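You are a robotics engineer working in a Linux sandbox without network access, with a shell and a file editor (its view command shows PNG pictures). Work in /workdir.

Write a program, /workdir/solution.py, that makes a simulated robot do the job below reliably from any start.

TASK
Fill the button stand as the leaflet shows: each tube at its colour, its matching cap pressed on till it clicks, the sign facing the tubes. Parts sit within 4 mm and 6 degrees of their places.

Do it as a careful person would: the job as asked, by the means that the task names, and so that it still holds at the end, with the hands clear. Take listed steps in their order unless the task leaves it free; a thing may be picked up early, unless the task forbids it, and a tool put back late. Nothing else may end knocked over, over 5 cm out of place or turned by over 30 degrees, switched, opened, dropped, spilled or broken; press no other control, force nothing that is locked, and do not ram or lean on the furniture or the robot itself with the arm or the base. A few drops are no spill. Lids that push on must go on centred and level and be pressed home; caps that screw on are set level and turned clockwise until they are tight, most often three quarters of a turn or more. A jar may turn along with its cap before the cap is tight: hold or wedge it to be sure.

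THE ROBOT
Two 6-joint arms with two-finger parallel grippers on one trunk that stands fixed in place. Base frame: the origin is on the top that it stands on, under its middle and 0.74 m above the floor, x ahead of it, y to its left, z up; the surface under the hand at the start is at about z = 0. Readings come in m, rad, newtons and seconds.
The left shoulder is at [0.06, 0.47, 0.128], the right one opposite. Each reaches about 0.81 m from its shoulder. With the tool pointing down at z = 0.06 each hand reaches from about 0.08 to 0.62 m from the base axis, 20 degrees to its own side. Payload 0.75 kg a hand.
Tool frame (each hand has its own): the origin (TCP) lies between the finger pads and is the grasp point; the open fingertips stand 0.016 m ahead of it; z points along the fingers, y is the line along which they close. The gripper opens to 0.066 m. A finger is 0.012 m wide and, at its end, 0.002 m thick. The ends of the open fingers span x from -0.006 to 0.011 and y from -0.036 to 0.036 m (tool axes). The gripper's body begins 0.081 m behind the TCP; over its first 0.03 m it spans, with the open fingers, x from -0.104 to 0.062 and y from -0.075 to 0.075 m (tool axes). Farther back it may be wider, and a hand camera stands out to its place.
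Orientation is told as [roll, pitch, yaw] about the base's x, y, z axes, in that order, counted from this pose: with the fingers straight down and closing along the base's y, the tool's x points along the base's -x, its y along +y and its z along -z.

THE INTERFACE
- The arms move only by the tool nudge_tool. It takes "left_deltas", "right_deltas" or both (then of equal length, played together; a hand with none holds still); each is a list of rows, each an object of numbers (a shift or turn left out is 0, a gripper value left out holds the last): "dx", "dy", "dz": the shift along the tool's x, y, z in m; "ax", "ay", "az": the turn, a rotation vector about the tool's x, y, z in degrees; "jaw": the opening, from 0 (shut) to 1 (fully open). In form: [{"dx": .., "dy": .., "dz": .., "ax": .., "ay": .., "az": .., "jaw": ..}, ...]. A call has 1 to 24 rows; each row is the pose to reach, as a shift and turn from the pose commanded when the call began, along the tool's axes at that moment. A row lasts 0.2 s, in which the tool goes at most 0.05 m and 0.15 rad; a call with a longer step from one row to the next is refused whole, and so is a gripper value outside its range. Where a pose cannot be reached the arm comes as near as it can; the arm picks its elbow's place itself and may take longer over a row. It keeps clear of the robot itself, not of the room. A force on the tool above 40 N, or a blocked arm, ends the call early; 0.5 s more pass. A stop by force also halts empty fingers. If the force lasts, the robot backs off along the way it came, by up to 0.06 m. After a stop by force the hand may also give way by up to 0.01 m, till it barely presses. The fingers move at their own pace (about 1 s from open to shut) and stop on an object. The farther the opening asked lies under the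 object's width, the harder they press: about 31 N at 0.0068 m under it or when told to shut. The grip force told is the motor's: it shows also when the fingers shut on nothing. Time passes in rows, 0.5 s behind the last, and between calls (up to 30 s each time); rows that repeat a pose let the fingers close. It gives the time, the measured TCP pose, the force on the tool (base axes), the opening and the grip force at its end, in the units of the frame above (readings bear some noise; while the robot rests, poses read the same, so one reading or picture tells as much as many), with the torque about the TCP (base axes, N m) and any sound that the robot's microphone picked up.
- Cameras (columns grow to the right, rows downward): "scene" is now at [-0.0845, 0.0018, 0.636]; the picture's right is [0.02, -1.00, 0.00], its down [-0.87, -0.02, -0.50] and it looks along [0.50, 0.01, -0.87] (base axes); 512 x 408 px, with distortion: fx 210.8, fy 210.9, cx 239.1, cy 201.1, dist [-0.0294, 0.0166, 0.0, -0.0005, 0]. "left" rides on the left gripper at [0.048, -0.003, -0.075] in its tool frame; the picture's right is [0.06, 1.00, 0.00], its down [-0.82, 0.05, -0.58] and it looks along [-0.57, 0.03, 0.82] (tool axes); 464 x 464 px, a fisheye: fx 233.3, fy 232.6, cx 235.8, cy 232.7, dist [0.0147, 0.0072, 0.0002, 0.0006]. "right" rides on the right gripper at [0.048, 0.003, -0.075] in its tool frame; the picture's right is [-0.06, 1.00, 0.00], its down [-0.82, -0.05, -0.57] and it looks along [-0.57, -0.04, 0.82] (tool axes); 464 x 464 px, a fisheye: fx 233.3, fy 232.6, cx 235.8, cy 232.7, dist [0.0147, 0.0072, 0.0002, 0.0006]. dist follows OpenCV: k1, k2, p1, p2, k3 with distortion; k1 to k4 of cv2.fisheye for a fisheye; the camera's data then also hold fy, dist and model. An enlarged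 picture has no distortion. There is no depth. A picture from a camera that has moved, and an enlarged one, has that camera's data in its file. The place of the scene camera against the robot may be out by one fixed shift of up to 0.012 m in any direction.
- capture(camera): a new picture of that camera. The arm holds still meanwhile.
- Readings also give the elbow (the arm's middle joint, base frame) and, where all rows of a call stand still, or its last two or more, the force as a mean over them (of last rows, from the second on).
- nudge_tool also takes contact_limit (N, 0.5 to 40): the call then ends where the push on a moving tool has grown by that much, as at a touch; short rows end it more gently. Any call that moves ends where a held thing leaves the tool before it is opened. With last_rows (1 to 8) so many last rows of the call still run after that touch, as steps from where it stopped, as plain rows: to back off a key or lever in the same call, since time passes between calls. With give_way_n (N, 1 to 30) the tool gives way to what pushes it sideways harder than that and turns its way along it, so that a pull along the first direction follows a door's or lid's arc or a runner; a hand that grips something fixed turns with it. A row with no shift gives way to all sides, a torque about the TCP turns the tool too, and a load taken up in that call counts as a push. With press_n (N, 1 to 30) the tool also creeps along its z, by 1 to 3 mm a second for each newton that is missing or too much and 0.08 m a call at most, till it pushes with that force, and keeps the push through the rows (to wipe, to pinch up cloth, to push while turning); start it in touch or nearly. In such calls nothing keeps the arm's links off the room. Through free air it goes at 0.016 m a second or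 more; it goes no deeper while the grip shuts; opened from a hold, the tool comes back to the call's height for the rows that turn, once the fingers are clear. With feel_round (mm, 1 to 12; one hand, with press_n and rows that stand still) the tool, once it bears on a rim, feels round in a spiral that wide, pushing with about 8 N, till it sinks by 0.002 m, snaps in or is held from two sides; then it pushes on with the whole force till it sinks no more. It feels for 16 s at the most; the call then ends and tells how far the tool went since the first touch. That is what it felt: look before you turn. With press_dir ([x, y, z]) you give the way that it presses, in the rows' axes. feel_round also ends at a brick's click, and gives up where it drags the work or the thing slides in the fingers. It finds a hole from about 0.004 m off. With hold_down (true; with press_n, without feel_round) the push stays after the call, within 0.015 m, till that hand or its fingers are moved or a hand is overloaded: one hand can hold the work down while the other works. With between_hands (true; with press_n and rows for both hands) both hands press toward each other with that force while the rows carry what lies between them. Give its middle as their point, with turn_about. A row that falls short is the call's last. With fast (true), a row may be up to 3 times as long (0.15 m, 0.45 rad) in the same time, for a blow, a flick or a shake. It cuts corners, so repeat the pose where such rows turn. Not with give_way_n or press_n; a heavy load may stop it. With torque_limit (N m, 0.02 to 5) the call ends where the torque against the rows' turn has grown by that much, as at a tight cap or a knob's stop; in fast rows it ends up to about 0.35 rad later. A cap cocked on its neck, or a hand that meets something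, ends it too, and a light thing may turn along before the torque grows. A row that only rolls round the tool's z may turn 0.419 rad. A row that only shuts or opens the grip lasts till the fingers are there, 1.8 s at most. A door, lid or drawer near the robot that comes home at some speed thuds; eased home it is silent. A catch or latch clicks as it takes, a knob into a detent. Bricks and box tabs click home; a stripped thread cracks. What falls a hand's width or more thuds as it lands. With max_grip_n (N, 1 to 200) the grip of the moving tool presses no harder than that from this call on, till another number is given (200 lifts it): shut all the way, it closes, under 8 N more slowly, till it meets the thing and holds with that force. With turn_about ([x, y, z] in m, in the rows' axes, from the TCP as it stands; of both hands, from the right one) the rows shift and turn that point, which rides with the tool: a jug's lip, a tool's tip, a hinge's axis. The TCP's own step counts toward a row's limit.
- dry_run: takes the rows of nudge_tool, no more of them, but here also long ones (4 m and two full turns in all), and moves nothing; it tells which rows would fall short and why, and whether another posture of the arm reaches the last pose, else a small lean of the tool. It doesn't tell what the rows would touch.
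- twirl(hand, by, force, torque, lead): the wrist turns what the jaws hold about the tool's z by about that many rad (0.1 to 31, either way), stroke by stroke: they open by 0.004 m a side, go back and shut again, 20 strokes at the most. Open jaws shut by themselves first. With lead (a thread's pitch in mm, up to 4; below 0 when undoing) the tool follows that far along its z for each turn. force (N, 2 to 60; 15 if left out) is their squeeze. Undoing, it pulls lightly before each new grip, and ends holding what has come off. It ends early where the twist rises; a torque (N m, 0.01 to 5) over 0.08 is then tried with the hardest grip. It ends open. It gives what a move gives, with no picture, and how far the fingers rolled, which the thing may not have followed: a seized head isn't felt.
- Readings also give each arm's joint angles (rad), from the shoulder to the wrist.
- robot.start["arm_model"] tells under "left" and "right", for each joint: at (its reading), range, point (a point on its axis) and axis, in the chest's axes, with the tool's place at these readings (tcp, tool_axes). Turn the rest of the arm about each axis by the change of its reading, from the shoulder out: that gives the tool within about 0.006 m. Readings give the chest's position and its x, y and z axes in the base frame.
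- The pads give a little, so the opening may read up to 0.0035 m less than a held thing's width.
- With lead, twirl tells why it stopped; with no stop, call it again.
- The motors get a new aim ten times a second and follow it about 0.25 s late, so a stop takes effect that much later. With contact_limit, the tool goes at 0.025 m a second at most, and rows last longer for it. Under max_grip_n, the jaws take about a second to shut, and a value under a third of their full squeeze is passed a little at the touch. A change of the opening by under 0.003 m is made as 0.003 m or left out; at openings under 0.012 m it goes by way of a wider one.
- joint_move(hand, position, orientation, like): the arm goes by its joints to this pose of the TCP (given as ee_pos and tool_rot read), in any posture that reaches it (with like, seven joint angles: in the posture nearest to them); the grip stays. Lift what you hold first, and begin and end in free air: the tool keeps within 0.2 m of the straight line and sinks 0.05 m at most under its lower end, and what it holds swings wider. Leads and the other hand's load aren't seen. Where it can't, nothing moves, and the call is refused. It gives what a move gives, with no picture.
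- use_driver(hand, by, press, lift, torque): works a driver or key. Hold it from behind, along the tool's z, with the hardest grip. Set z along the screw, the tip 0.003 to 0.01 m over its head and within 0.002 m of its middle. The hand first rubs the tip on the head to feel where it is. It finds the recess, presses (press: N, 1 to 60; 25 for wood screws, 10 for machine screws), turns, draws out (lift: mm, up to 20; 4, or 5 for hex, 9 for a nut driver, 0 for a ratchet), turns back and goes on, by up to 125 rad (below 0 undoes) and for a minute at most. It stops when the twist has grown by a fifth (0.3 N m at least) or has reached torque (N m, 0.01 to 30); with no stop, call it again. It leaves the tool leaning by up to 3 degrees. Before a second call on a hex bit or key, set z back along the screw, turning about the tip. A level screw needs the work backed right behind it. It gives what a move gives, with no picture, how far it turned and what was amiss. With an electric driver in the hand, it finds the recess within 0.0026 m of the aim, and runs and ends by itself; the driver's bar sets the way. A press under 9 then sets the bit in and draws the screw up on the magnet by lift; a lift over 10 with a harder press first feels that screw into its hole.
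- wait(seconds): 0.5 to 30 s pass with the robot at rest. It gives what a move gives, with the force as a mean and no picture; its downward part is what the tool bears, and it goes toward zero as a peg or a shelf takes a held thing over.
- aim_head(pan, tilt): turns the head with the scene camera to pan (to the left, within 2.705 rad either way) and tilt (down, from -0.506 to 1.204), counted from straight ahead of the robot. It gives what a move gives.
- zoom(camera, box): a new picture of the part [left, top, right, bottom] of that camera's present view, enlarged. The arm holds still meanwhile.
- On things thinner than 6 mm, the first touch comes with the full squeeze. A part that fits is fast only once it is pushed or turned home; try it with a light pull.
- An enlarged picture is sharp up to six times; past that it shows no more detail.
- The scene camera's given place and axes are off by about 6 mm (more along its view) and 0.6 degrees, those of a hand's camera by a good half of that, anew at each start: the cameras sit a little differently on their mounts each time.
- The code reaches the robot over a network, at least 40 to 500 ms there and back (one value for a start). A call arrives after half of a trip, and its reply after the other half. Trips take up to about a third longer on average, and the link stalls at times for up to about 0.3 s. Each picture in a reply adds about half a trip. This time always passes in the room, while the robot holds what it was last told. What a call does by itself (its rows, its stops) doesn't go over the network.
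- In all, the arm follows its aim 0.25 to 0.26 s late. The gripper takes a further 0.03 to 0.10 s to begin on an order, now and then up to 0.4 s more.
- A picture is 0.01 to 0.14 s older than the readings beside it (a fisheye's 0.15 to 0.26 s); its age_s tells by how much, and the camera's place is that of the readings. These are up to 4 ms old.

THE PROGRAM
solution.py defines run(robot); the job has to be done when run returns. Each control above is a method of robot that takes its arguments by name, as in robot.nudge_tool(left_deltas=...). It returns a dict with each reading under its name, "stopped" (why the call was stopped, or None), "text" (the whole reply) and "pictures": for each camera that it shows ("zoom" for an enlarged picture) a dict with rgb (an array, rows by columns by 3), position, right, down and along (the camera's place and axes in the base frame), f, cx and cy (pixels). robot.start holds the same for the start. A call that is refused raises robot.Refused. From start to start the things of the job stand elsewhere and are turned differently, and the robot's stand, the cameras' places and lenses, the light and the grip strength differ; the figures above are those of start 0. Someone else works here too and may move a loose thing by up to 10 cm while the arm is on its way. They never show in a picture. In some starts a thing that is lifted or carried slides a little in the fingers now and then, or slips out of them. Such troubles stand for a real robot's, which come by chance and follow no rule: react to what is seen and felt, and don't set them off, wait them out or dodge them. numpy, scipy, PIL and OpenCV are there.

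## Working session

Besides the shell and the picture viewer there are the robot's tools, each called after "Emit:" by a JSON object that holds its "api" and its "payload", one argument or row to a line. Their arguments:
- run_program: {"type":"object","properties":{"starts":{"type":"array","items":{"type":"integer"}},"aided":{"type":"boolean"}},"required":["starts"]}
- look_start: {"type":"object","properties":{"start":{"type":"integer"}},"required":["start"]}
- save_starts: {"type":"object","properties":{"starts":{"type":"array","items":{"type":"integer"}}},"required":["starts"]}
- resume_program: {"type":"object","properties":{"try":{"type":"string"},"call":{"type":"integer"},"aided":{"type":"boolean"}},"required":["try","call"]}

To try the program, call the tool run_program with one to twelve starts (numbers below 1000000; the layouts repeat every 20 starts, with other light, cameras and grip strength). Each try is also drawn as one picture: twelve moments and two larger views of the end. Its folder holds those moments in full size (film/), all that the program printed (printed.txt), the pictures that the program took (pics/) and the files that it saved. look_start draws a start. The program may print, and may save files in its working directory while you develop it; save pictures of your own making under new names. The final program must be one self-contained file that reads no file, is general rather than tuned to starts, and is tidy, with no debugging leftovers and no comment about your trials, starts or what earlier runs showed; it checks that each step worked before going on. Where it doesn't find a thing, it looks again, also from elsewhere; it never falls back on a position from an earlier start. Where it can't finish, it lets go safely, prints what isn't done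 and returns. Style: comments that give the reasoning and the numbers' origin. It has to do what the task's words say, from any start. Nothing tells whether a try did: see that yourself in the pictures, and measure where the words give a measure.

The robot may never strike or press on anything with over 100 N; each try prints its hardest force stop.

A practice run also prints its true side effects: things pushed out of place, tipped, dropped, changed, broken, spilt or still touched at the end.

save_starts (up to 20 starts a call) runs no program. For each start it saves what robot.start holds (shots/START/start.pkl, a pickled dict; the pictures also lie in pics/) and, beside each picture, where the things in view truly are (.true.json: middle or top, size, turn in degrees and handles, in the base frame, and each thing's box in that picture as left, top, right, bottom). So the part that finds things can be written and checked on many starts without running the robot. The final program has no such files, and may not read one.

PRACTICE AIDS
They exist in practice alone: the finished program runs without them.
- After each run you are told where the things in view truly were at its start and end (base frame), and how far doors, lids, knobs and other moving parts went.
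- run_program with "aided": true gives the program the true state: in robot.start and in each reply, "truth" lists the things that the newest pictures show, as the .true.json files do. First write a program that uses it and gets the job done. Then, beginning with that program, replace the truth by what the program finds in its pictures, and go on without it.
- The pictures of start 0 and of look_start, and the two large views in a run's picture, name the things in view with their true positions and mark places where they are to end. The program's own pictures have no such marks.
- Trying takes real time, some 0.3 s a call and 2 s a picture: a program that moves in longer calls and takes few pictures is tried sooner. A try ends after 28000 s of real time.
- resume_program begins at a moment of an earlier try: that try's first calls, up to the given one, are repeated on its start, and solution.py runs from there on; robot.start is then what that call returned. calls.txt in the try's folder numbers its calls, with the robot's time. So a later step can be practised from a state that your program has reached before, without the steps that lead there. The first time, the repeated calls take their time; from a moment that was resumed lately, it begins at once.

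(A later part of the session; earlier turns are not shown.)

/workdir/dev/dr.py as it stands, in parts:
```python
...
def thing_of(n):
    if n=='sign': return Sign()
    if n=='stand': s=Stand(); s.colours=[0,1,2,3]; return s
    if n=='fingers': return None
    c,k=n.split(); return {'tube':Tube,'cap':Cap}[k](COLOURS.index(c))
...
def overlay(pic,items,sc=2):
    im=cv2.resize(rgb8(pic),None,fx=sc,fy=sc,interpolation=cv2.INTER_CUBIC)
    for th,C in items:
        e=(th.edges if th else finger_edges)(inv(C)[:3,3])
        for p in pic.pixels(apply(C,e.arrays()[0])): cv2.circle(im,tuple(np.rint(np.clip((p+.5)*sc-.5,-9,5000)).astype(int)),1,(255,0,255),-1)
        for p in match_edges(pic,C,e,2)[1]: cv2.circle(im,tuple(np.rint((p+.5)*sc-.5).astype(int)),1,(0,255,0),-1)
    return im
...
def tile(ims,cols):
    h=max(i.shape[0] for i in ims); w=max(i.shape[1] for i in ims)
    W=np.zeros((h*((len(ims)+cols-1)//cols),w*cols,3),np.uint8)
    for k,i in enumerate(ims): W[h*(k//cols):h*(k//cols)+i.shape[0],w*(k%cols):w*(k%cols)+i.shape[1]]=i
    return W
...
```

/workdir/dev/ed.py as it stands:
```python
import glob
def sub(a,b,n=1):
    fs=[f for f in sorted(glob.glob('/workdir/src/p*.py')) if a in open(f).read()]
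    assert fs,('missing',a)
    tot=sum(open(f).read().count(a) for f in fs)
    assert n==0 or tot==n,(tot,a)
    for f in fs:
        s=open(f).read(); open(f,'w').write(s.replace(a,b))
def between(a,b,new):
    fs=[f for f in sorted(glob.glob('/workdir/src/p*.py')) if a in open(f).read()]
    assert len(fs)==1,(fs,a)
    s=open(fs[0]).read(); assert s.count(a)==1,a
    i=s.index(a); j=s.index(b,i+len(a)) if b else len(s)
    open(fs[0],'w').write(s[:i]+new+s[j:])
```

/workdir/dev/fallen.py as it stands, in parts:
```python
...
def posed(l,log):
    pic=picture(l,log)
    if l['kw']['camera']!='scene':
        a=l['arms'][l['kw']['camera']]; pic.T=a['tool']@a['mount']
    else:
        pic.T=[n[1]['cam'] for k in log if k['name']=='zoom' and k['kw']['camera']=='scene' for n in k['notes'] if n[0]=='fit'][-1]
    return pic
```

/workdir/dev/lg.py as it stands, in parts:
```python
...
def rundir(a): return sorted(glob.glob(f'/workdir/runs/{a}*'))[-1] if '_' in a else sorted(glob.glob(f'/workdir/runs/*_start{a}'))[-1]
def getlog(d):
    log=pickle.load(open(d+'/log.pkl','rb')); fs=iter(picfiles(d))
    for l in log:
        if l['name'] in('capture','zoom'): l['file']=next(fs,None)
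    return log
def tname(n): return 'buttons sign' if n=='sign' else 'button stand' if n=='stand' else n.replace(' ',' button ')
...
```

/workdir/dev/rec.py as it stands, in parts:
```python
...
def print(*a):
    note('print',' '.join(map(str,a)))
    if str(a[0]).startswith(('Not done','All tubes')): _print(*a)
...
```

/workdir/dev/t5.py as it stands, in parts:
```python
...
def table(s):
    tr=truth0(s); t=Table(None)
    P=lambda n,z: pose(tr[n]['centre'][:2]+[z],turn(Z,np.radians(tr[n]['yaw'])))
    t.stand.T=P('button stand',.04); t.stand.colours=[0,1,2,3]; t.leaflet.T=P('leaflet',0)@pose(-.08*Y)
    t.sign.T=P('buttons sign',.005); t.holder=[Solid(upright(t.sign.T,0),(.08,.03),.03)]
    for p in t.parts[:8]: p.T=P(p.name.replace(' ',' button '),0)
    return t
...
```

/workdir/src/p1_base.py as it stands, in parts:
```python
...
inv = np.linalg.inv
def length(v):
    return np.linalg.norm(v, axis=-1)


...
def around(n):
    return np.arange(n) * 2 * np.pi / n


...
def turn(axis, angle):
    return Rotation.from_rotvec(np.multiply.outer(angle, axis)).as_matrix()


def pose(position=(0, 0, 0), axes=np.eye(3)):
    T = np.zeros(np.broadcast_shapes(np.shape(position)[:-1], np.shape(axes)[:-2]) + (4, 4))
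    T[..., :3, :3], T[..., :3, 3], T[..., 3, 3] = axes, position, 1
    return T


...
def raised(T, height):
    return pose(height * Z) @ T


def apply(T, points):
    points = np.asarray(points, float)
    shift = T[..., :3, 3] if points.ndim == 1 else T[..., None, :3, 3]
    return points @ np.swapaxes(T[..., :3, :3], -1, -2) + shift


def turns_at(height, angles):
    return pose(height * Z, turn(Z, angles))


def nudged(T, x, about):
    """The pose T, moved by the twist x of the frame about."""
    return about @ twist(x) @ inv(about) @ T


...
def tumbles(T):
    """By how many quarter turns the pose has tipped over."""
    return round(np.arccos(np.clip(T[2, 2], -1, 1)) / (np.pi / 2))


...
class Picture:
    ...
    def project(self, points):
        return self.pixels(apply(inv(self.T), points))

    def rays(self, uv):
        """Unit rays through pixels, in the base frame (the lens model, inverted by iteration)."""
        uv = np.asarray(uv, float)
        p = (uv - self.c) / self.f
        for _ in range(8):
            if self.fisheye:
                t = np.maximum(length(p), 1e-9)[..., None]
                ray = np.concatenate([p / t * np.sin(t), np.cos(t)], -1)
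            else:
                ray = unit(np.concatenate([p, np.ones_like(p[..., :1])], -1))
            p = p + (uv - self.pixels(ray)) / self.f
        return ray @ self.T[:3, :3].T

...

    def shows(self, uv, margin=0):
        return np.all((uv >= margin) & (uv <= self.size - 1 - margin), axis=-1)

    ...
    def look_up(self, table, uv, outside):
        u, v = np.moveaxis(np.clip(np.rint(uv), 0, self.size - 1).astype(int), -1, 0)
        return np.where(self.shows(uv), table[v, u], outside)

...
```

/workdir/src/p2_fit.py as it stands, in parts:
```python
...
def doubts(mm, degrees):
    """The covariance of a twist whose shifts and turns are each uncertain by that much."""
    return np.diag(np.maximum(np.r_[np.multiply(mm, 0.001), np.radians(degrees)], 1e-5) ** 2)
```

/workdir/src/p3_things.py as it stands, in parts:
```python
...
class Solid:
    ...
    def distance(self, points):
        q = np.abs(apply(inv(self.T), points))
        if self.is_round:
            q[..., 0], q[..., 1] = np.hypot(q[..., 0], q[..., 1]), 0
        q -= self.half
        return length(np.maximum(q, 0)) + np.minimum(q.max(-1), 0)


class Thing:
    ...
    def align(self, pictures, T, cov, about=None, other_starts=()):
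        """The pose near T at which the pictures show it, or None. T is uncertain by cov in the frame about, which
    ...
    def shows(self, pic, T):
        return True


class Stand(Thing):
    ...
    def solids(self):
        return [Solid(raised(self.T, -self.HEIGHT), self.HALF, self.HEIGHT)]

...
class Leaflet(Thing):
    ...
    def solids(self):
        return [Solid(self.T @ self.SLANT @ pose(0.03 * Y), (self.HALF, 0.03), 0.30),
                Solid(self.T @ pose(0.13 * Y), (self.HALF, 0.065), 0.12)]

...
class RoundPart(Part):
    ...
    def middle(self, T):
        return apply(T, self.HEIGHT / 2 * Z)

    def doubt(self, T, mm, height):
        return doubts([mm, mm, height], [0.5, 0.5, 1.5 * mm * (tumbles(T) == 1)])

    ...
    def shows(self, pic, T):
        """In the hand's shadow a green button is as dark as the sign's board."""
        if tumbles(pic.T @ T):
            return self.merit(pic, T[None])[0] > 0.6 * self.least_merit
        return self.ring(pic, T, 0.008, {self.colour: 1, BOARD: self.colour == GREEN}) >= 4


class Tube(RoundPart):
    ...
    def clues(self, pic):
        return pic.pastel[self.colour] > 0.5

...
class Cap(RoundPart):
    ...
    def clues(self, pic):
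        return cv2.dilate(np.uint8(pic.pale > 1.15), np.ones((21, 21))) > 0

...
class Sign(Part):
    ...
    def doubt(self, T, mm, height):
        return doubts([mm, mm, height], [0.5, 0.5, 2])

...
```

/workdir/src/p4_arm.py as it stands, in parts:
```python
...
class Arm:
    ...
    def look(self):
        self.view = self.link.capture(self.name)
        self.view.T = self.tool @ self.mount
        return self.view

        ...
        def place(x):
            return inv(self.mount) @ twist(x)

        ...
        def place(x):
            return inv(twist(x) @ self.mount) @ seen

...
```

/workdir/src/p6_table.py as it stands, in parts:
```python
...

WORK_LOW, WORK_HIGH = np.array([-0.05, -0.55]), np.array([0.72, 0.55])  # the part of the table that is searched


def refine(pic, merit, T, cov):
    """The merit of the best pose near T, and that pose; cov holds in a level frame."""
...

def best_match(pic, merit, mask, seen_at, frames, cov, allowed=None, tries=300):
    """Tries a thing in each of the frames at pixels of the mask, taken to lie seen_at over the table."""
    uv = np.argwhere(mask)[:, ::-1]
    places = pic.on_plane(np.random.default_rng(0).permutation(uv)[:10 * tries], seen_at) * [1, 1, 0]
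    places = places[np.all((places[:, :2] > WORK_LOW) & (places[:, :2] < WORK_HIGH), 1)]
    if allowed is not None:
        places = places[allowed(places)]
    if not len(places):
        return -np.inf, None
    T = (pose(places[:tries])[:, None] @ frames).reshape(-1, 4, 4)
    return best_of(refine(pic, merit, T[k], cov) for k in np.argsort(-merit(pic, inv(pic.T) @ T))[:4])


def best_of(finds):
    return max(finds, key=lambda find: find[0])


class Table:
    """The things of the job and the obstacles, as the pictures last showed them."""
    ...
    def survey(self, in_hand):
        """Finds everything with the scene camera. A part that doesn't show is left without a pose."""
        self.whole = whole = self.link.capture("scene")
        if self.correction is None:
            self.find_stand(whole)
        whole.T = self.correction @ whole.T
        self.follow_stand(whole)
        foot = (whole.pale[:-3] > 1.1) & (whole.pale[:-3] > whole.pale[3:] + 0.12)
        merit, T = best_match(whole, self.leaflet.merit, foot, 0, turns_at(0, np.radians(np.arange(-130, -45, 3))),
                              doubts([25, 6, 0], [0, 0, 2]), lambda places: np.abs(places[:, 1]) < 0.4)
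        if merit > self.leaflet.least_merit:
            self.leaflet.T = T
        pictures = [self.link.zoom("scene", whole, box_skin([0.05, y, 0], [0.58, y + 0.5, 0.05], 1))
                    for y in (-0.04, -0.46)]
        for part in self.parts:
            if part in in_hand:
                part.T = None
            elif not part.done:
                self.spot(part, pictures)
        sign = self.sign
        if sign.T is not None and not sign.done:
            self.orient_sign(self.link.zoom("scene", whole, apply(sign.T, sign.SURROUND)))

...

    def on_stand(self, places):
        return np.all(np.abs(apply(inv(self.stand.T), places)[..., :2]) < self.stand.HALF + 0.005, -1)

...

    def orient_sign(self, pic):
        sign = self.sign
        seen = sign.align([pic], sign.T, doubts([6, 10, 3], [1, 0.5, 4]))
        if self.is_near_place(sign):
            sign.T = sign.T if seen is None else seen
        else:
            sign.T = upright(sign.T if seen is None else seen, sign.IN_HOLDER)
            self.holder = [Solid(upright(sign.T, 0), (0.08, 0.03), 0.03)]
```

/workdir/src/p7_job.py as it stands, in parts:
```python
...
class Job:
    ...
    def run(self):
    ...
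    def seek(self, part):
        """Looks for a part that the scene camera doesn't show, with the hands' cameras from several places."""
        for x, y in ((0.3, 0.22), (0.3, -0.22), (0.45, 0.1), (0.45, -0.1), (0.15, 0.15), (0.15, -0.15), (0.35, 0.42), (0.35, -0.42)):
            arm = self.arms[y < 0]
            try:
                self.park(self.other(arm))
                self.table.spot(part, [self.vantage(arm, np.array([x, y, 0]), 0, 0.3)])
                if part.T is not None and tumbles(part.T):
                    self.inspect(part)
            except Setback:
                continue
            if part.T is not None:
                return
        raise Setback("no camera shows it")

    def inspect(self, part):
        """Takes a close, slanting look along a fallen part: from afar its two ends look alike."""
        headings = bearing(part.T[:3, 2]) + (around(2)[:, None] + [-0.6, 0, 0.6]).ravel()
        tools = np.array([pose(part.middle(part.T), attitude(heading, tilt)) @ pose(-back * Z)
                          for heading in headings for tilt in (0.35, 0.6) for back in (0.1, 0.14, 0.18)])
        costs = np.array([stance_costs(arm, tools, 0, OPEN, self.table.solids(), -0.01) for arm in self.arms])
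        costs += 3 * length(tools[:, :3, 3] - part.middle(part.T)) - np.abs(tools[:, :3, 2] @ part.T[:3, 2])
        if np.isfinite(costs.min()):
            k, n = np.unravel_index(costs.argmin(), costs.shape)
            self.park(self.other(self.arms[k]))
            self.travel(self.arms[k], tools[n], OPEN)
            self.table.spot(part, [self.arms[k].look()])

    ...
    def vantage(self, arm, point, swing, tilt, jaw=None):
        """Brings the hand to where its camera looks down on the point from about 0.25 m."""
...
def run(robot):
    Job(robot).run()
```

View /workdir/runs/016_start8/film.png

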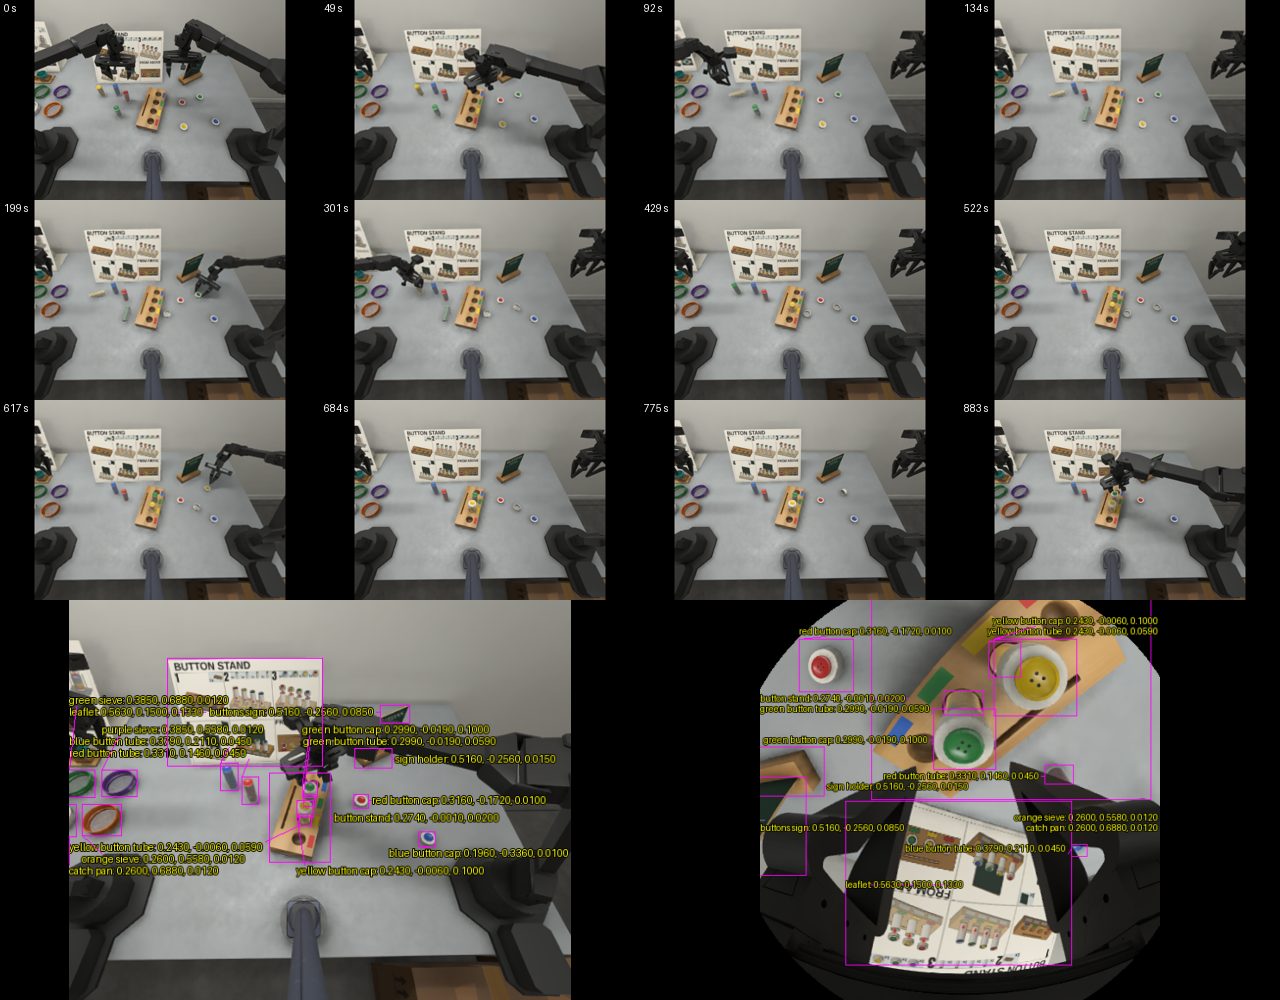

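```bash
cd /workdir/dev; cat common.py t11.py dr.py; python3 lg.py 016_start8 190-216 'green tube' | cut -c1-200; python3 lg.py 016_start8 346-354 'green cap' | cut -c1-260
```

```text
import sys,glob,json,pickle,os
sys.path.insert(0,'/workdir/dev')
import numpy as np, cv2
np.set_printoptions(precision=3,suppress=True,linewidth=200)
def load(f):
    p=json.load(open(f[:-4]+'.json')); p['rgb']=cv2.imread(f)[...,::-1].copy(); return p
def source(*names):
    return ''.join(open(f).read()+'\n' for f in sorted(glob.glob('/workdir/src/p*.py')) if not names or os.path.basename(f)[1] in names)
def picfiles(d): return [f for f in sorted(glob.glob(d+'/pics/*.png')) if not os.path.basename(f).startswith('000')]
def shots(d):
    log=pickle.load(open(d+'/log.pkl','rb'))
    L=[l for l in log if l['name'] in('capture','zoom')]
    fs=picfiles(d); assert len(fs)==len(L),(len(fs),len(L))
    return log,list(zip(fs,L))
def truth0(s):
    T={}
    for c in ['scene','left','right']:
        for t in json.load(open(f'/workdir/shots/{s}/pics/000_{c}.true.json'))['things']: T[t['name']]=t
    return T
PAL=np.array([[0,0,255],[0,255,255],[0,255,0],[255,0,0],[90,160,230],[50,100,150],[20,50,90],[0,0,0],[90,90,0],[128,128,128],[255,255,255]],np.uint8)
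def rgb8(p): return np.clip(p.rgb[...,::-1]*170,0,255).astype(np.uint8)
# whole spot() on the fixture's survey pictures
import sys; args=sys.argv[1:]; sys.argv=['x']
from fallen import *
from multiprocessing import Pool
import time
def one(run):
    log,C=cases(run); out=[]; D={l['n']:P for l,P in C}; tr={}; t=Table(None); t.stand.colours=[0,1,2,3]
    starts=[l['n'] for l in log if l['name']=='capture' and l['where'].endswith('survey')][3:]
    for n in starts[::2]:
        for l in log[:n+3]: tr.update({x['name']:x for x in l['truth'] or []})
        l=log[n+1]; pics=[posed(k,log) for k in log[n+1:n+3]]; t.stand.T=l['stand']
        s=tr['button stand']; M=l['stand']@inv(pose(s['centre'][:2]+[.04],turn(Z,np.radians(s['yaw']))))
        t.leaflet.T=M@pose(tr['leaflet']['centre'][:2]+[0],turn(Z,np.radians(tr['leaflet']['yaw'])))@pose(-.08*Y)
        o=f'{run[-2:]} {n}'; t0=time.time()
        for p in t.parts[:8]:
            t.spot(p,pics); x=tr[tname(p.name)]; k=round(x['tilt']/90)
            if p.T is None: o+=f' [{k} NONE]'; continue
            e=length((p.middle(p.T)-apply(M,x['centre']))[:2])*1e3; P=D[l['n']].get(p.name)
            o+=f' {k}{"" if tumbles(p.T)==k else ">>%d"%tumbles(p.T)}:{e:.0f}'+('f' if k==1 and P[:3,2]@p.T[:3,2]<0 else '')
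            if k or isinstance(p,Tube):
                T=p.T; p.T=None; m=max(t.spot_round(p,pic)[0] for pic in pics); p.T=T; o+=f'(u{m:.0f})'
        out.append(o+' %.0fs'%(time.time()-t0))
    return out
print('\n'.join(sum(Pool(2).map(one,args),[])))
from lg import *
def thing_of(n):
    if n=='sign': return Sign()
    if n=='stand': s=Stand(); s.colours=[0,1,2,3]; return s
    if n=='fingers': return None
    c,k=n.split(); return {'tube':Tube,'cap':Cap}[k](COLOURS.index(c))
def picture(l,log):
    w=None
    if l['name']=='zoom':
        p=[k for k in log[:l['n']] if k['name']=='capture' and k['kw']['camera']==l['kw']['camera']][-1]; w=Picture(load(p['file'])).white
    return Picture(load(l['file']),w)
def overlay(pic,items,sc=2):
    im=cv2.resize(rgb8(pic),None,fx=sc,fy=sc,interpolation=cv2.INTER_CUBIC)
    for th,C in items:
        e=(th.edges if th else finger_edges)(inv(C)[:3,3])
        for p in pic.pixels(apply(C,e.arrays()[0])): cv2.circle(im,tuple(np.rint(np.clip((p+.5)*sc-.5,-9,5000)).astype(int)),1,(255,0,255),-1)
        for p in match_edges(pic,C,e,2)[1]: cv2.circle(im,tuple(np.rint((p+.5)*sc-.5).astype(int)),1,(0,255,0),-1)
    return im
def draw(l,log,sc=2,plain=False):
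    im=overlay(picture(l,log),[] if plain else [(thing_of(n[1]['thing']),n[1]['C']) for n in l['notes'] if n[0]=='fit'],sc)
    cv2.putText(im,str(l['n']),(im.shape[1]//2-20,20),0,.7,(0,255,255),2); return im
def tile(ims,cols):
    h=max(i.shape[0] for i in ims); w=max(i.shape[1] for i in ims)
    W=np.zeros((h*((len(ims)+cols-1)//cols),w*cols,3),np.uint8)
    for k,i in enumerate(ims): W[h*(k//cols):h*(k//cols)+i.shape[0],w*(k%cols):w*(k%cols)+i.shape[1]]=i
    return W
if __name__=='__main__':
    # dr.py run n,n,n [scale] [crop] [plain]
    log=getlog(rundir(sys.argv[1])); sc=float(sys.argv[3]) if len(sys.argv)>3 else 1; cr=int(sys.argv[4]) if len(sys.argv)>4 else 0
    ims=[draw(log[int(n)-1],log,sc,len(sys.argv)>5) for n in sys.argv[2].split(',')]
    if cr: ims=[i[:int(370*sc),int(cr*sc):-int(cr*sc)] for i in ims]
    cv2.imwrite('/workdir/view/a.png',tile(ims,min(len(ims),max(1,1900//ims[0].shape[1]))))
190 grasp>jaws nudg l n1 p[184.4 140.7 23.7] F[0.7 -0.2 3.2] o30.4 <greube [232 135 16] t90>
191  nudg l n9 p[182.5 149.4 65.8] F[0.4 0.7 -2.4] o30.4 <greube [230 144 58] t90>
192  nudg l n2 p[183.6 140.4 74.6] F[1.0 -0.5 -2.3] o30.4 <greube [230 135 67] t90>
193 deliver>set_down>travel nudg l n24 p[352.0 288.4 205.5] F[0.6 -0.7 1.8] o30.4 <greube [368 279 178] t3>
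194 deliver>set_down>travel nudg l n4 p[368.9 315.1 134.9] F[0.5 -0.6 -0.2] o30.4 <greube [386 306 107] t2>
195 deliver>set_down capt l | green tube [0.7 0.2 -1.9][0.1 0.2 -0.4] 65/0.62 | green tube [0.8 0.2 -2.0][0.1 0.1 -0.4] 64/0.62 || green tube: not seen in the fingers <greube [386 306 107] t2>
196 deliver>set_down>settle nudg l n13 p[368.3 326.4 89.2] F[1.0 0.1 0.3] o30.4 <greube [386 318 61] t1>
197 deliver>set_down>lower nudg l n11 p[368.4 325.6 73.0] F[2.3 0.6 0.1] o30.4 contact=4 STOP stopped in row 9 (.. the force on the tool ch <greube [386 317 45] t1>
198 deliver>set_down>lower nudg l n5 p[368.3 325.6 73.0] F[2.0 0.5 1.8] o30.4 contact=4 STOP stopped in row 4 (.. the force on the tool ch <greube [386 317 45] t1>
199 deliver>set_down>let_go>jaws nudg l n1 p[368.2 325.6 72.6] F[2.1 0.5 -0.4] o43.2 <greube [386 317 45] t0>
200 deliver>set_down>let_go nudg l n9 p[365.7 325.7 120.1] F[0.7 0.0 -1.9] o43.2 <greube [386 317 45] t0>
201 deliver>set_down>let_go nudg l n1 p[367.2 325.9 124.0] F[-0.6 1.1 -1.4] o43.2 <greube [386 317 45] t0>
202 survey>park>travel nudg l n21 p[278.3 440.8 268.6] F[0.1 0.0 -1.3] o66.0 <greube [386 317 45] t0>
203 survey>survey capt s <greube [386 317 45] t0>
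204 survey>survey zoom s | stand [-0.0 -0.0 0.2][0.0 0.0 0.0] 356/0.95 <greube [386 317 45] t0>
205 survey>survey zoom s <greube [386 317 45] t0>
206 survey>survey zoom s <greube [386 317 45] t0>
207 survey>survey zoom s | sign [-0.8 1.4 -1.6][0.3 -0.2 -0.2] 186/0.70 <greube [386 317 45] t0>
208 approach>travel nudg l n11 p[372.5 322.2 135.7] F[1.0 -0.1 0.8] o54.1 <greube [386 317 45] t0>
209 grasp capt l | green tube [1.9 -2.8 -2.1][0.0 0.6 -0.0] 118/0.72 <greube [386 317 45] t0>
210 grasp>settle nudg l n7 p[370.0 316.8 123.1] F[-0.1 -0.9 0.1] o54.1 <greube [386 317 45] t0>
211 grasp capt l | green tube [2.1 -2.7 -1.7][0.0 0.5 -0.0] 125/0.77 <greube [386 317 45] t0>
212 grasp>lower nudg l n13 p[369.9 315.8 71.3] F[1.3 -0.6 1.3] o54.1 contact=6 <greube [386 317 45] t0>
213 grasp capt l | green tube [-0.2 -0.2 1.3][-0.1 0.2 0.0] 115/0.71 <greube [386 317 45] t0>
214 grasp>jaws nudg l n1 p[369.9 315.6 70.8] F[0.3 0.7 4.0] o30.4 <greube [386 315 45] t0>
215  nudg l n9 p[365.1 318.0 110.8] F[0.1 1.0 -1.7] o0.0 STOP stopped in row 9 (.. the held thing left the  || green tube: the green tube left the fingers <greube [379 319 45] t0>
216 survey>park>travel nudg l n11 p[276.2 440.7 263.5] F[-0.7 0.1 -1.3] o66.0 <greube [379 319 45] t0>
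346 locate>inspect capt r <grecap [268 -258 10] t180>
347 locate>seek>park>travel nudg r n13 p[276.6 -437.1 260.6] F[0.0 -0.3 -1.2] o65.7 <grecap [268 -258 10] t180>
348 locate>seek>vantage>travel nudg l n12 p[282.3 243.4 201.2] F[0.2 -0.4 2.2] o66.0 <grecap [268 -258 10] t180>
349 locate>seek>vantage capt l <grecap [268 -258 10] t180>
350 locate>seek>inspect>travel nudg l n21 p[616.9 480.1 159.2] F[-5.5 -0.8 -1.5] o66.0 <grecap [268 -258 10] t180>
351 locate>seek>inspect capt l <grecap [268 -258 10] t180>
352 approach>travel nudg l n24 p[412.8 280.5 163.2] F[-2.8 1.2 -0.5] o60.1 <grecap [268 -258 10] t180>
353 approach>travel nudg l n8 p[437.5 135.8 67.1] F[-4.1 3.0 0.1] o60.1 <grecap [268 -258 10] t180>
354 grasp capt l | green cap [-3.2 2.0 2.8][0.0 0.2 -4.1] 28/0.26 | green cap [-3.4 2.3 3.5][0.0 0.2 -4.3] 27/0.25 || green cap: it isn't where it was <grecap [268 -258 10] t180>
```

```bash
cd /workdir/dev; cat fallen.py; python3 dr.py 016_start8 261,269,346,349,351,354 1.3
```

```text
# labelled pictures of fallen parts from the topple fixture
from dr import *
def cases(run):
    log=getlog(rundir(run)); out=[]; fell={}; tr={}
    for l in log:
        tr.update({t['name']:t for t in l['truth'] or []})
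        for n in l['notes']:
            if n[0]=='print' and n[1].startswith('fell'): fell[' '.join(n[1].split()[1:3])]=1
        if 'file' not in l or l['stand'] is None: continue
        t=tr['button stand']; S=pose(t['centre'][:2]+[.04],turn(Z,np.radians(t['yaw']))); M=l['stand']@inv(S)
        P={}
        for nm in fell:
            t=tr[tname(nm)]; c=np.array(t['centre']); H=.09 if 'tube' in nm else .0194
            if t['tilt']==90:
                a=radial(np.radians(t['yaw']+90.)); sh=np.array([.06,.47 if 'tube' in nm else -.47,0])
                if a@(sh-c)<0: a=-a
                R=turn(Z,bearing(a))@turn(Y,np.pi/2)
            else: R=turn(Y,np.radians(t['tilt']>90 and 180.))
            P[nm]=M@pose(c,R)@pose(-H/2*Z)
        out.append((l,P))
    return log,out
def posed(l,log):
    pic=picture(l,log)
    if l['kw']['camera']!='scene':
        a=l['arms'][l['kw']['camera']]; pic.T=a['tool']@a['mount']
    else:
        pic.T=[n[1]['cam'] for k in log if k['name']=='zoom' and k['kw']['camera']=='scene' for n in k['notes'] if n[0]=='fit'][-1]
    return pic
```

View /workdir/view/a.png

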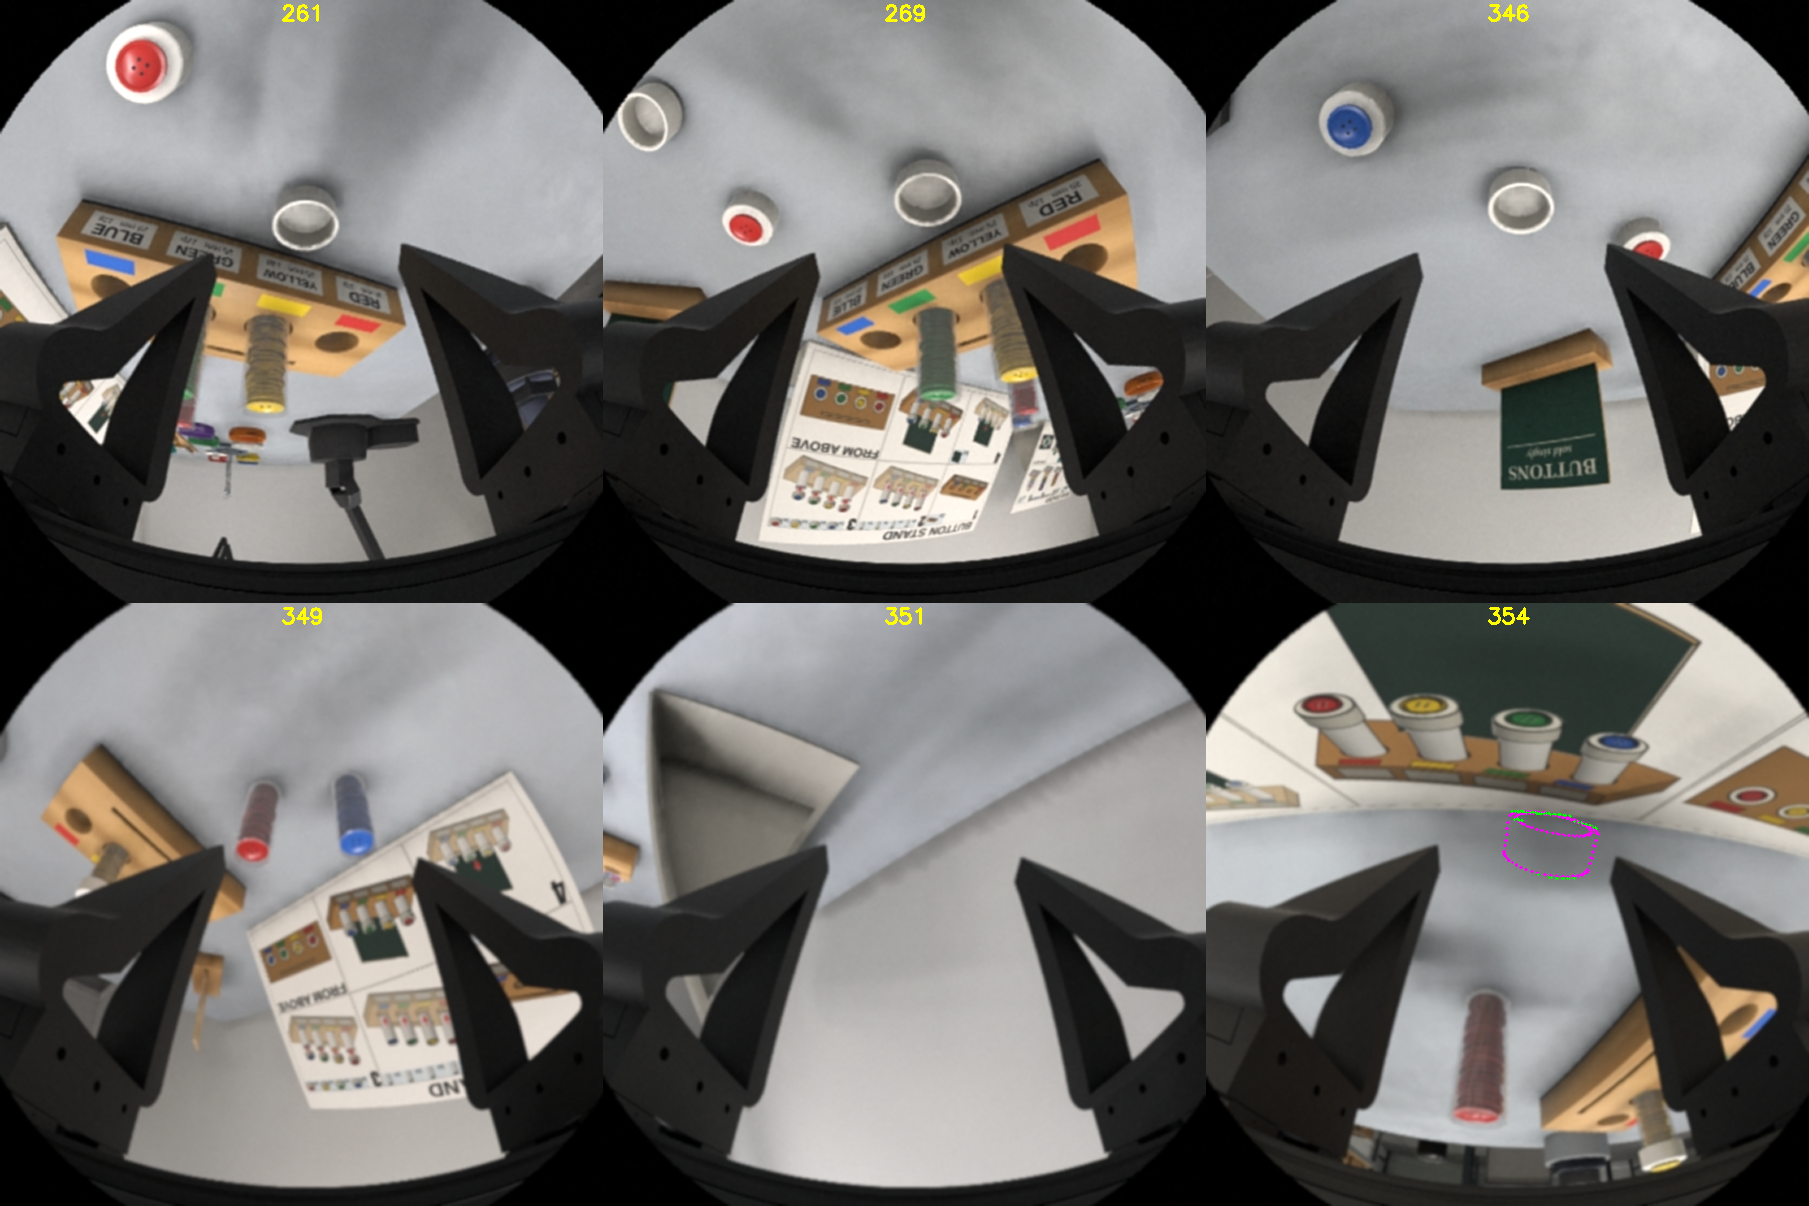

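```bash
cd /workdir/dev; grep -n "on_plane\|\.rays(" ../src/*.py; cat > t12.py <<'E'
from dr import *
import collections
S=collections.defaultdict(list)
for d in sorted(glob.glob('/workdir/runs/012*'))+sorted(glob.glob('/workdir/runs/016*')):
    log=getlog(d)
    for l in log:
        best={}
        for n in l['notes']:
            if n[0]=='fit' and n[1]['thing'][-3:] in('ube','cap'):
                k=(n[1]['thing'].split()[1],tumbles(n[1]['T']),l['where'].split('>')[-1]); 
                if n[1]['hits']>best.get(k,(0,))[0]: best[k]=(n[1]['hits'],n[1]['share'],d[-6:],l['n'])
        for k,v in best.items(): S[k].append(v)
for k,v in sorted(S.items()):
    v.sort(key=lambda x:x[1]); print(k,len(v),'median %.2f'%v[len(v)//2][1],[(a,round(b,2),c,d) for a,b,c,d in v[:4]])
E
python3 t12.py
```

```text
../src/p1_base.py:187:    def on_plane(self, uv, z):
../src/p1_base.py:188:        d = self.rays(uv)
../src/p6_table.py:21:    places = pic.on_plane(np.random.default_rng(0).permutation(uv)[:10 * tries], seen_at) * [1, 1, 0]
('cap', 0, 'check') 37 median 0.89 [(78, np.float64(0.74), 'tart23', 275), (79, np.float64(0.75), 'tart21', 233), (81, np.float64(0.76), 'tart21', 327), (82, np.float64(0.77), 'tart27', 220)]
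('cap', 0, 'grasp') 143 median 0.83 [(5, np.float64(0.05), 'tart22', 265), (44, np.float64(0.42), 'tart21', 248), (46, np.float64(0.43), 'tart21', 198), (48, np.float64(0.45), 'tart21', 192)]
('cap', 0, 'set_down') 2 median 0.63 [(50, np.float64(0.47), 'start8', 403), (67, np.float64(0.63), 'tart29', 330)]
('cap', 0, 'sight') 108 median 0.72 [(49, np.float64(0.46), 'tart29', 220), (50, np.float64(0.47), 'tart23', 238), (50, np.float64(0.47), 'tart29', 215), (54, np.float64(0.51), 'tart29', 210)]
('cap', 1, 'grasp') 17 median 0.31 [(21, np.float64(0.2), 'start4', 315), (22, np.float64(0.21), 'start4', 274), (22, np.float64(0.21), 'start4', 342), (23, np.float64(0.22), 'start4', 328)]
('cap', 1, 'set_down') 2 median 0.96 [(88, np.float64(0.92), 'start8', 375), (92, np.float64(0.96), 'start8', 282)]
('cap', 2, 'grasp') 4 median 0.79 [(61, np.float64(0.64), 'start8', 271), (72, np.float64(0.75), 'start8', 365), (76, np.float64(0.79), 'start8', 368), (77, np.float64(0.8), 'start8', 275)]
('tube', 0, 'check') 47 median 0.67 [(76, np.float64(0.47), 'tart22', 144), (83, np.float64(0.51), 'tart23', 134), (86, np.float64(0.53), 'tart20', 141), (90, np.float64(0.55), 'tart29', 93)]
('tube', 0, 'grasp') 179 median 0.67 [(68, np.float64(0.42), 'tart23', 107), (75, np.float64(0.46), 'start4', 63), (76, np.float64(0.47), 'tart20', 147), (80, np.float64(0.49), 'tart20', 88)]
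('tube', 0, 'set_down') 9 median 0.56 [(42, np.float64(0.41), 'start4', 122), (75, np.float64(0.46), 'tart20', 449), (85, np.float64(0.52), 'tart26', 92), (58, np.float64(0.56), 'start8', 139)]
('tube', 0, 'sight') 252 median 0.60 [(34, np.float64(0.21), 'tart20', 443), (38, np.float64(0.23), 'tart20', 327), (39, np.float64(0.24), 'tart20', 238), (40, np.float64(0.25), 'tart20', 240)]
('tube', 1, 'grasp') 12 median 0.58 [(53, np.float64(0.5), 'start8', 125), (52, np.float64(0.5), 'start8', 128), (54, np.float64(0.52), 'start8', 130), (59, np.float64(0.56), 'start4', 113)]
```

```bash
cd /workdir/dev; python3 - <<'E'
from ed import *
between("    def rays(self, uv):","    def shows(self, uv","")
sub('''WORK_LOW, WORK_HIGH = np.array([-0.05, -0.55]), np.array([0.72, 0.55])  # the part of the table that is searched
''','''# Places all over the part of the table that the hands reach, in random order.
PLACES = np.random.default_rng(0).permutation(np.mgrid[-0.05:0.7:0.003, -0.55:0.55:0.003, 0:1].reshape(3, -1).T)


def places_near(point, radius):
    return PLACES[length((PLACES - point)[:, :2]) < radius]
''')
between("def best_match(","def best_of(",'''def best_match(pic, merit, mask, seen_at, frames, cov, places=PLACES, tries=300):
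    """Tries a thing in each of the frames at those places over which, at the height seen_at, the mask is set."""
    places = places[pic.look_up(mask, pic.project(places + seen_at * Z), False)][:tries]
    if not len(places):
        return -np.inf, None
    T = (pose(places)[:, None] @ frames).reshape(-1, 4, 4)
    return best_of(refine(pic, merit, T[k], cov) for k in np.argsort(-merit(pic, inv(pic.T) @ T))[:4])


''')
sub("doubts([25, 6, 0], [0, 0, 2]), lambda places: np.abs(places[:, 1]) < 0.4)","doubts([25, 6, 0], [0, 0, 2]), PLACES[np.abs(PLACES[:, 1]) < 0.4])")
between("    def on_stand(self, places):","    def orient_sign(",'''    def levels(self, places):
        """Sorts places into those on the open table and those on the stand, each with its height."""
        on_stand = np.all(np.abs(apply(inv(self.stand.T), places)[:, :2]) < self.stand.HALF + 0.005, -1)
        on_table = ~on_stand
        if self.leaflet.T is not None:
            x, y, _ = apply(inv(self.leaflet.T), places).T
            on_table &= (np.abs(x) > self.leaflet.HALF + 0.03) | (y < -0.01)
        return (0, places[on_table]), (self.stand.HEIGHT, places[on_stand])

    def spot(self, part, pictures, places=PLACES):
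        """Seeks a part in the pictures: in its place, else upright at one of the places, else fallen."""
        cov = doubts([3, 3, 3], [1, 3, 0]) if part is self.sign else doubts([3, 3, 0], [0, 0, 0])
        merit, T = best_of(refine(pic, part.far_merit, self.place(part), cov) for pic in pictures)
        if merit < part.least_merit or length((T - self.place(part))[:2, 3]) > 0.008:
            spot_upright = self.spot_sign if part is self.sign else self.spot_round
            merit, T = best_of(spot_upright(part, pic, places) for pic in pictures)
            if part is not self.sign and merit < part.sure_merit:
                merit, T = best_of([(merit, T), *(find for pic in pictures for find in self.spot_fallen(part, pic, places))])
        part.T = T if merit >= part.least_merit else None

    def spot_sign(self, sign, pic, places):
        return best_of(best_match(pic, sign.far_merit, np.isin(pic.labels, face), 0.095, turns_at(sign.IN_HOLDER, around(36)),
                                  doubts([10, 10, 0], [0, 0, 6]), self.levels(places)[0][1])
                       for face in ([BOARD], [SHADE, HOLLOW]))

    def spot_round(self, part, pic, places):
        return best_of(best_match(pic, part.far_merit, pic.labels == part.colour, level + part.TOP, pose(level * Z)[None],
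                                  doubts([3, 3, 0], [0, 0, 0]), some) for level, some in self.levels(places))

    def spot_fallen(self, part, pic, places):
        """The best finds for each way and level that the part may have fallen to, clear of the other things.

        Its colour tells less now, so its outline has to show too.
        """
        for level, free in self.levels(places):
            for solid in self.solids(part):
                free = free[solid.distance(free + (level + 0.015) * Z) > 0.007]
            for rest in part.rests[1:]:
                cov = part.doubt(rest[0], 3, 1)
                finds = [best_match(pic, part.merit, part.clues(pic), level + 0.018, raised(rest, level), cov, free, 1000)]
                T = finds[0][1]
                if T is not None and tumbles(T) == 1:
                    finds.append(refine(pic, part.merit, nudged(T, np.r_[0, 0, 0, np.pi * Z], pose(part.middle(T))), cov))
                merit, T = best_of(finds)
                if merit >= part.least_merit and part.align([pic], T, cov) is not None:
                    yield merit, T

''')
sub("self.table.spot(part, [self.vantage(arm, np.array([x, y, 0]), 0, 0.3)])","self.table.spot(part, [self.vantage(arm, np.array([x, y, 0]), 0, 0.3)], places_near([x, y, 0], 0.18))")
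sub("self.table.spot(part, [self.arms[k].look()])","self.table.spot(part, [self.arms[k].look()], places_near(part.middle(part.T), 0.06))")
E
cat > t13.py <<'E'
# spot() on fixture pictures, with the share of each confirming fit
import sys; args=sys.argv[1:]; sys.argv=['x']
from fallen import *
import lg
from multiprocessing import Pool
import time
LOGF=[]
_bf=lg.best_fit
def bf(*a):
    f=_bf(*a); LOGF.append((f.hits,f.share)); return f
lg.best_fit=bf
def one(run):
    log=getlog(rundir(run)); out=[]; tr={}; t=Table(None); t.stand.colours=[0,1,2,3]
    for l in log:
        tr.update({x['name']:x for x in l['truth'] or []})
        n=l['n']; w=l['where'].split('>')[-1]
        if l['name']!='capture' or n<30: continue
        if w=='survey' and n%3==0: pics=[posed(k,log) for k in log[n+1:n+3]]; pl=PLACES
        elif w in('inspect','vantage') and 'calib' not in l['where']:
            pics=[posed(l,log)]; a=l['arms'][l['kw']['camera']]['tool']; pl=places_near(apply(a,.12*Z),.06 if w=='inspect' else .2)
        else: continue
        t.stand.T=l['stand']; s=tr['button stand']; M=l['stand']@inv(pose(s['centre'][:2]+[.04],turn(Z,np.radians(s['yaw']))))
        t.leaflet.T=M@pose(tr['leaflet']['centre'][:2]+[0],turn(Z,np.radians(tr['leaflet']['yaw'])))@pose(-.08*Y)
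        o=f'{run[-2:]} {n} {w}'; t0=time.time()
        for p in t.parts[:8]:
            x=tr[tname(p.name)]; k=round(x['tilt']/90); p.T=None if k else M@pose(x['centre'])@pose(-p.HEIGHT/2*Z)
        for p in t.parts[:8]:
            x=tr[tname(p.name)]; k=round(x['tilt']/90); c=apply(M,x['centre'])
            if not k: continue
            LOGF.clear(); T0=p.T; inside=length((pl-c)[:,:2]).min()<.01
            res=[]
            for pic in pics:
                for m,T in t.spot_fallen(p,pic,pl): res.append(f'{tumbles(T)}:{length((p.middle(T)-c)[:2])*1e3:.0f}mm m{m:.0f} {LOGF[-1][0]}/{LOGF[-1][1]:.2f}')
            if res or inside: o+=f' [{p.name[0]}{p.name[-1]}{k}{"" if inside else " out"} '+', '.join(res)+']'
        out.append(o+' %.0fs'%(time.time()-t0))
    return out
print('\n'.join(sum(Pool(2).map(one,args),[])))
E
python3 t13.py 016_start8 016_start4 015_start4 015_start12 015_start8
```

```text
t8 54 survey [ye1 1:5mm m17 59/0.55] 1s
t8 96 survey [ye1 1:5mm m18 57/0.53] [ge1 1:5mm m19 77/0.71] [yp2 1:409mm m14 43/0.41, 2:2mm m20 93/0.88] 4s
t8 122 inspect [ye1 1:4mm m19 85/0.52] 0s
t8 147 survey [ge1 1:5mm m18 76/0.70] [yp2 1:409mm m14 49/0.46, 2:2mm m20 94/0.89] [gp2 1:546mm m14 49/0.46, 2:177mm m20 94/0.89] 4s
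t8 182 inspect [ge1 1:1mm m17 96/0.59] 0s
t8 255 survey [yp2 1:420mm m14 47/0.44, 2:2mm m20 91/0.86] [gp2 1:558mm m14 47/0.44, 2:177mm m20 91/0.86] 3s
t8 261 inspect [yp2 ] 0s
t8 269 inspect [yp2 2:1mm m20 102/0.96] [gp2 out 2:174mm m20 102/0.96] 0s
t8 296 inspect [yp1 1:4mm m19 86/0.81] [gp2 out 1:175mm m15 69/0.65] 0s
t8 346 inspect [gp2 ] 0s
t8 349 vantage [gp2 out 1:563mm m14 40/0.38] 0s
t8 351 inspect 0s
t8 357 survey [gp2 1:746mm m15 32/0.30, 2:2mm m20 97/0.92] 1s
t8 363 inspect [gp2 2:3mm m20 96/0.91] 0s
t8 384 survey [gp1 1:584mm m14 46/0.43, 1:4mm m15 85/0.80] 2s
t8 390 inspect [gp1 1:3mm m15 92/0.87] 0s
t8 411 survey 0s
t4 54 survey [re1 1:8mm m16 75/0.69] 1s
t4 96 survey [re1 1:8mm m15 59/0.55] [ye1 1:4mm m21 92/0.56] [rp1 1:280mm m13 38/0.36, 1:15mm m16 37/0.35] 4s
t4 110 inspect [re1 1:6mm m19 91/0.56] 0s
t4 159 survey [ye1 1:4mm m21 93/0.57] [rp1 1:280mm m13 36/0.34, 1:10mm m16 42/0.40] 3s
t4 165 inspect [ye1 ] 0s
t4 225 survey [rp1 1:280mm m13 36/0.34, 1:11mm m15 47/0.44] 2s
t4 231 inspect [rp1 1:18mm m16 39/0.37] 0s
t4 245 inspect [rp1 1:17mm m15 39/0.37] 0s
t4 253 inspect [rp1 1:17mm m14 29/0.27] 0s
t4 255 survey [rp1 1:280mm m13 38/0.36, 1:10mm m14 54/0.51] 2s
t4 261 inspect [rp1 ] 0s
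t4 272 inspect [rp1 1:14mm m13 45/0.42] 0s
t4 283 inspect [rp1 1:13mm m14 30/0.28] 0s
t4 294 survey [rp1 1:280mm m13 35/0.33, 1:10mm m14 54/0.51] 1s
t4 300 inspect [rp1 1:15mm m13 40/0.38] 0s
t4 313 inspect [rp1 ] 0s
t4 318 survey [rp1 1:280mm m13 40/0.38, 1:10mm m15 49/0.46] 1s
t4 324 inspect [rp1 1:47mm m13 42/0.40] 0s
t4 337 inspect [rp1 1:16mm m13 46/0.43] 0s
t4 345 survey [rp1 1:280mm m14 34/0.32, 1:10mm m15 47/0.44] 1s
t4 66 survey [re1 1:6mm m22 100/0.61] 1s
t4 123 survey [re1 1:6mm m22 92/0.56] [ye1 1:6mm m20 98/0.60] [ge1 1:4mm m15 64/0.59] 3s
t4 243 survey [re1 1:6mm m22 99/0.61] [ye1 1:6mm m20 93/0.57] [ge1 1:4mm m15 66/0.61] [be1 1:8mm m15 61/0.56] [rp2 2:129mm m20 92/0.87, 1:20mm m14 49/0.46, 2:2mm m17 74/0.70] [bp2 2:1mm m20 92/0.87, 1:139mm m14 49/0.46, 2:129mm m17 74/0.70] 6s
12 66 survey [re1 1:3mm m16 72/0.67] 2s
12 156 survey [re1 1:3mm m16 71/0.66] [ye1 1:2mm m18 90/0.55] [ge1 1:3mm m19 71/0.66] [be1 1:1mm m18 83/0.51] 4s
12 273 survey [re1 1:3mm m16 84/0.78] [ye1 1:2mm m18 64/0.59] [ge1 1:3mm m20 66/0.61] [be1 1:1mm m18 90/0.55] [rp2 2:95mm m20 94/0.89] [gp2 2:2mm m20 94/0.89] 5s
t8 126 survey [re1 1:1mm m23 94/0.58] [ye1 1:8mm m17 77/0.71] [ge1 1:2mm m19 60/0.56] 2s
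t8 156 survey [re1 1:1mm m23 116/0.71] [ye1 1:5mm m17 71/0.66] [ge1 1:4mm m19 75/0.69] [be1 1:5mm m16 65/0.60] 2s
t8 186 survey [re1 1:1mm m23 120/0.74] [ye1 1:5mm m17 72/0.67] [ge1 1:3mm m18 53/0.49] [be1 1:6mm m16 70/0.65] 2s
t8 216 survey [re1 1:1mm m23 120/0.74] [ye1 1:5mm m17 75/0.69] [ge1 1:2mm m18 71/0.66] [be1 1:6mm m16 72/0.67] 2s
```

```bash
cd /workdir/dev; cat > t14.py <<'E'
import sys; args=sys.argv[1:]; sys.argv=['x']
from fallen import *
ims=[]
for run,n,nm in (('016_start8',261,'yellow cap'),('016_start8',346,'green cap'),('016_start4',165,'yellow tube')):
    log=getlog(rundir(run)); l=log[n-1]; pic=posed(l,log); p=thing_of(nm); tr={}
    for k in log[:n]: tr.update({x['name']:x for x in k['truth'] or []})
    s=tr['button stand']; M=l['stand']@inv(pose(s['centre'][:2]+[.04],turn(Z,np.radians(s['yaw'])))); c=apply(M,tr[tname(nm)]['centre']); print(c, apply(l['arms'][l['kw']['camera']]['tool'],.12*Z))
    for rest in p.rests[1:]:
        cov=p.doubt(rest[0],3,1); pl=places_near(c,.06)
        m,T=best_match(pic,p.merit,p.clues(pic),.018,rest,cov,pl,1000)
        print(nm,tumbles(rest[0]),m,T is not None and (p.middle(T)-c)*1e3,p.clues(pic).sum(), pic.pale[pic.pale.shape[0]//4:pic.pale.shape[0]//2,200:280].max())
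        if T is not None: print(p.align([pic],T,cov) is not None); ims.append(overlay(pic,[(p,inv(pic.T)@T)],1))
cv2.imwrite('/workdir/view/a.png',tile(ims,3))
E
python3 t14.py
```

```text
[ 0.214 -0.085  0.01 ] [ 0.215 -0.085 -0.014]
yellow cap 1 10.768367767333984 [ 12.56  -23.585   8.93 ] 22589 1.4668328
True
yellow cap 2 6.620604991912842 [  9.098 -21.215  -0.276] 22589 1.4668328
False
[ 0.256 -0.255  0.01 ] [ 0.264 -0.26  -0.006]
green cap 1 11.454377174377441 [-18.604   2.366   8.738] 16975 1.4685596
True
green cap 2 7.339110374450684 [-19.187  -0.344  -0.083] 16975 1.4685596
False
[0.305 0.312 0.016] [0.32  0.317 0.004]
yellow tube 1 19.452319657256222 [19.126  0.644  0.273] 4307 1.0610793
False
```

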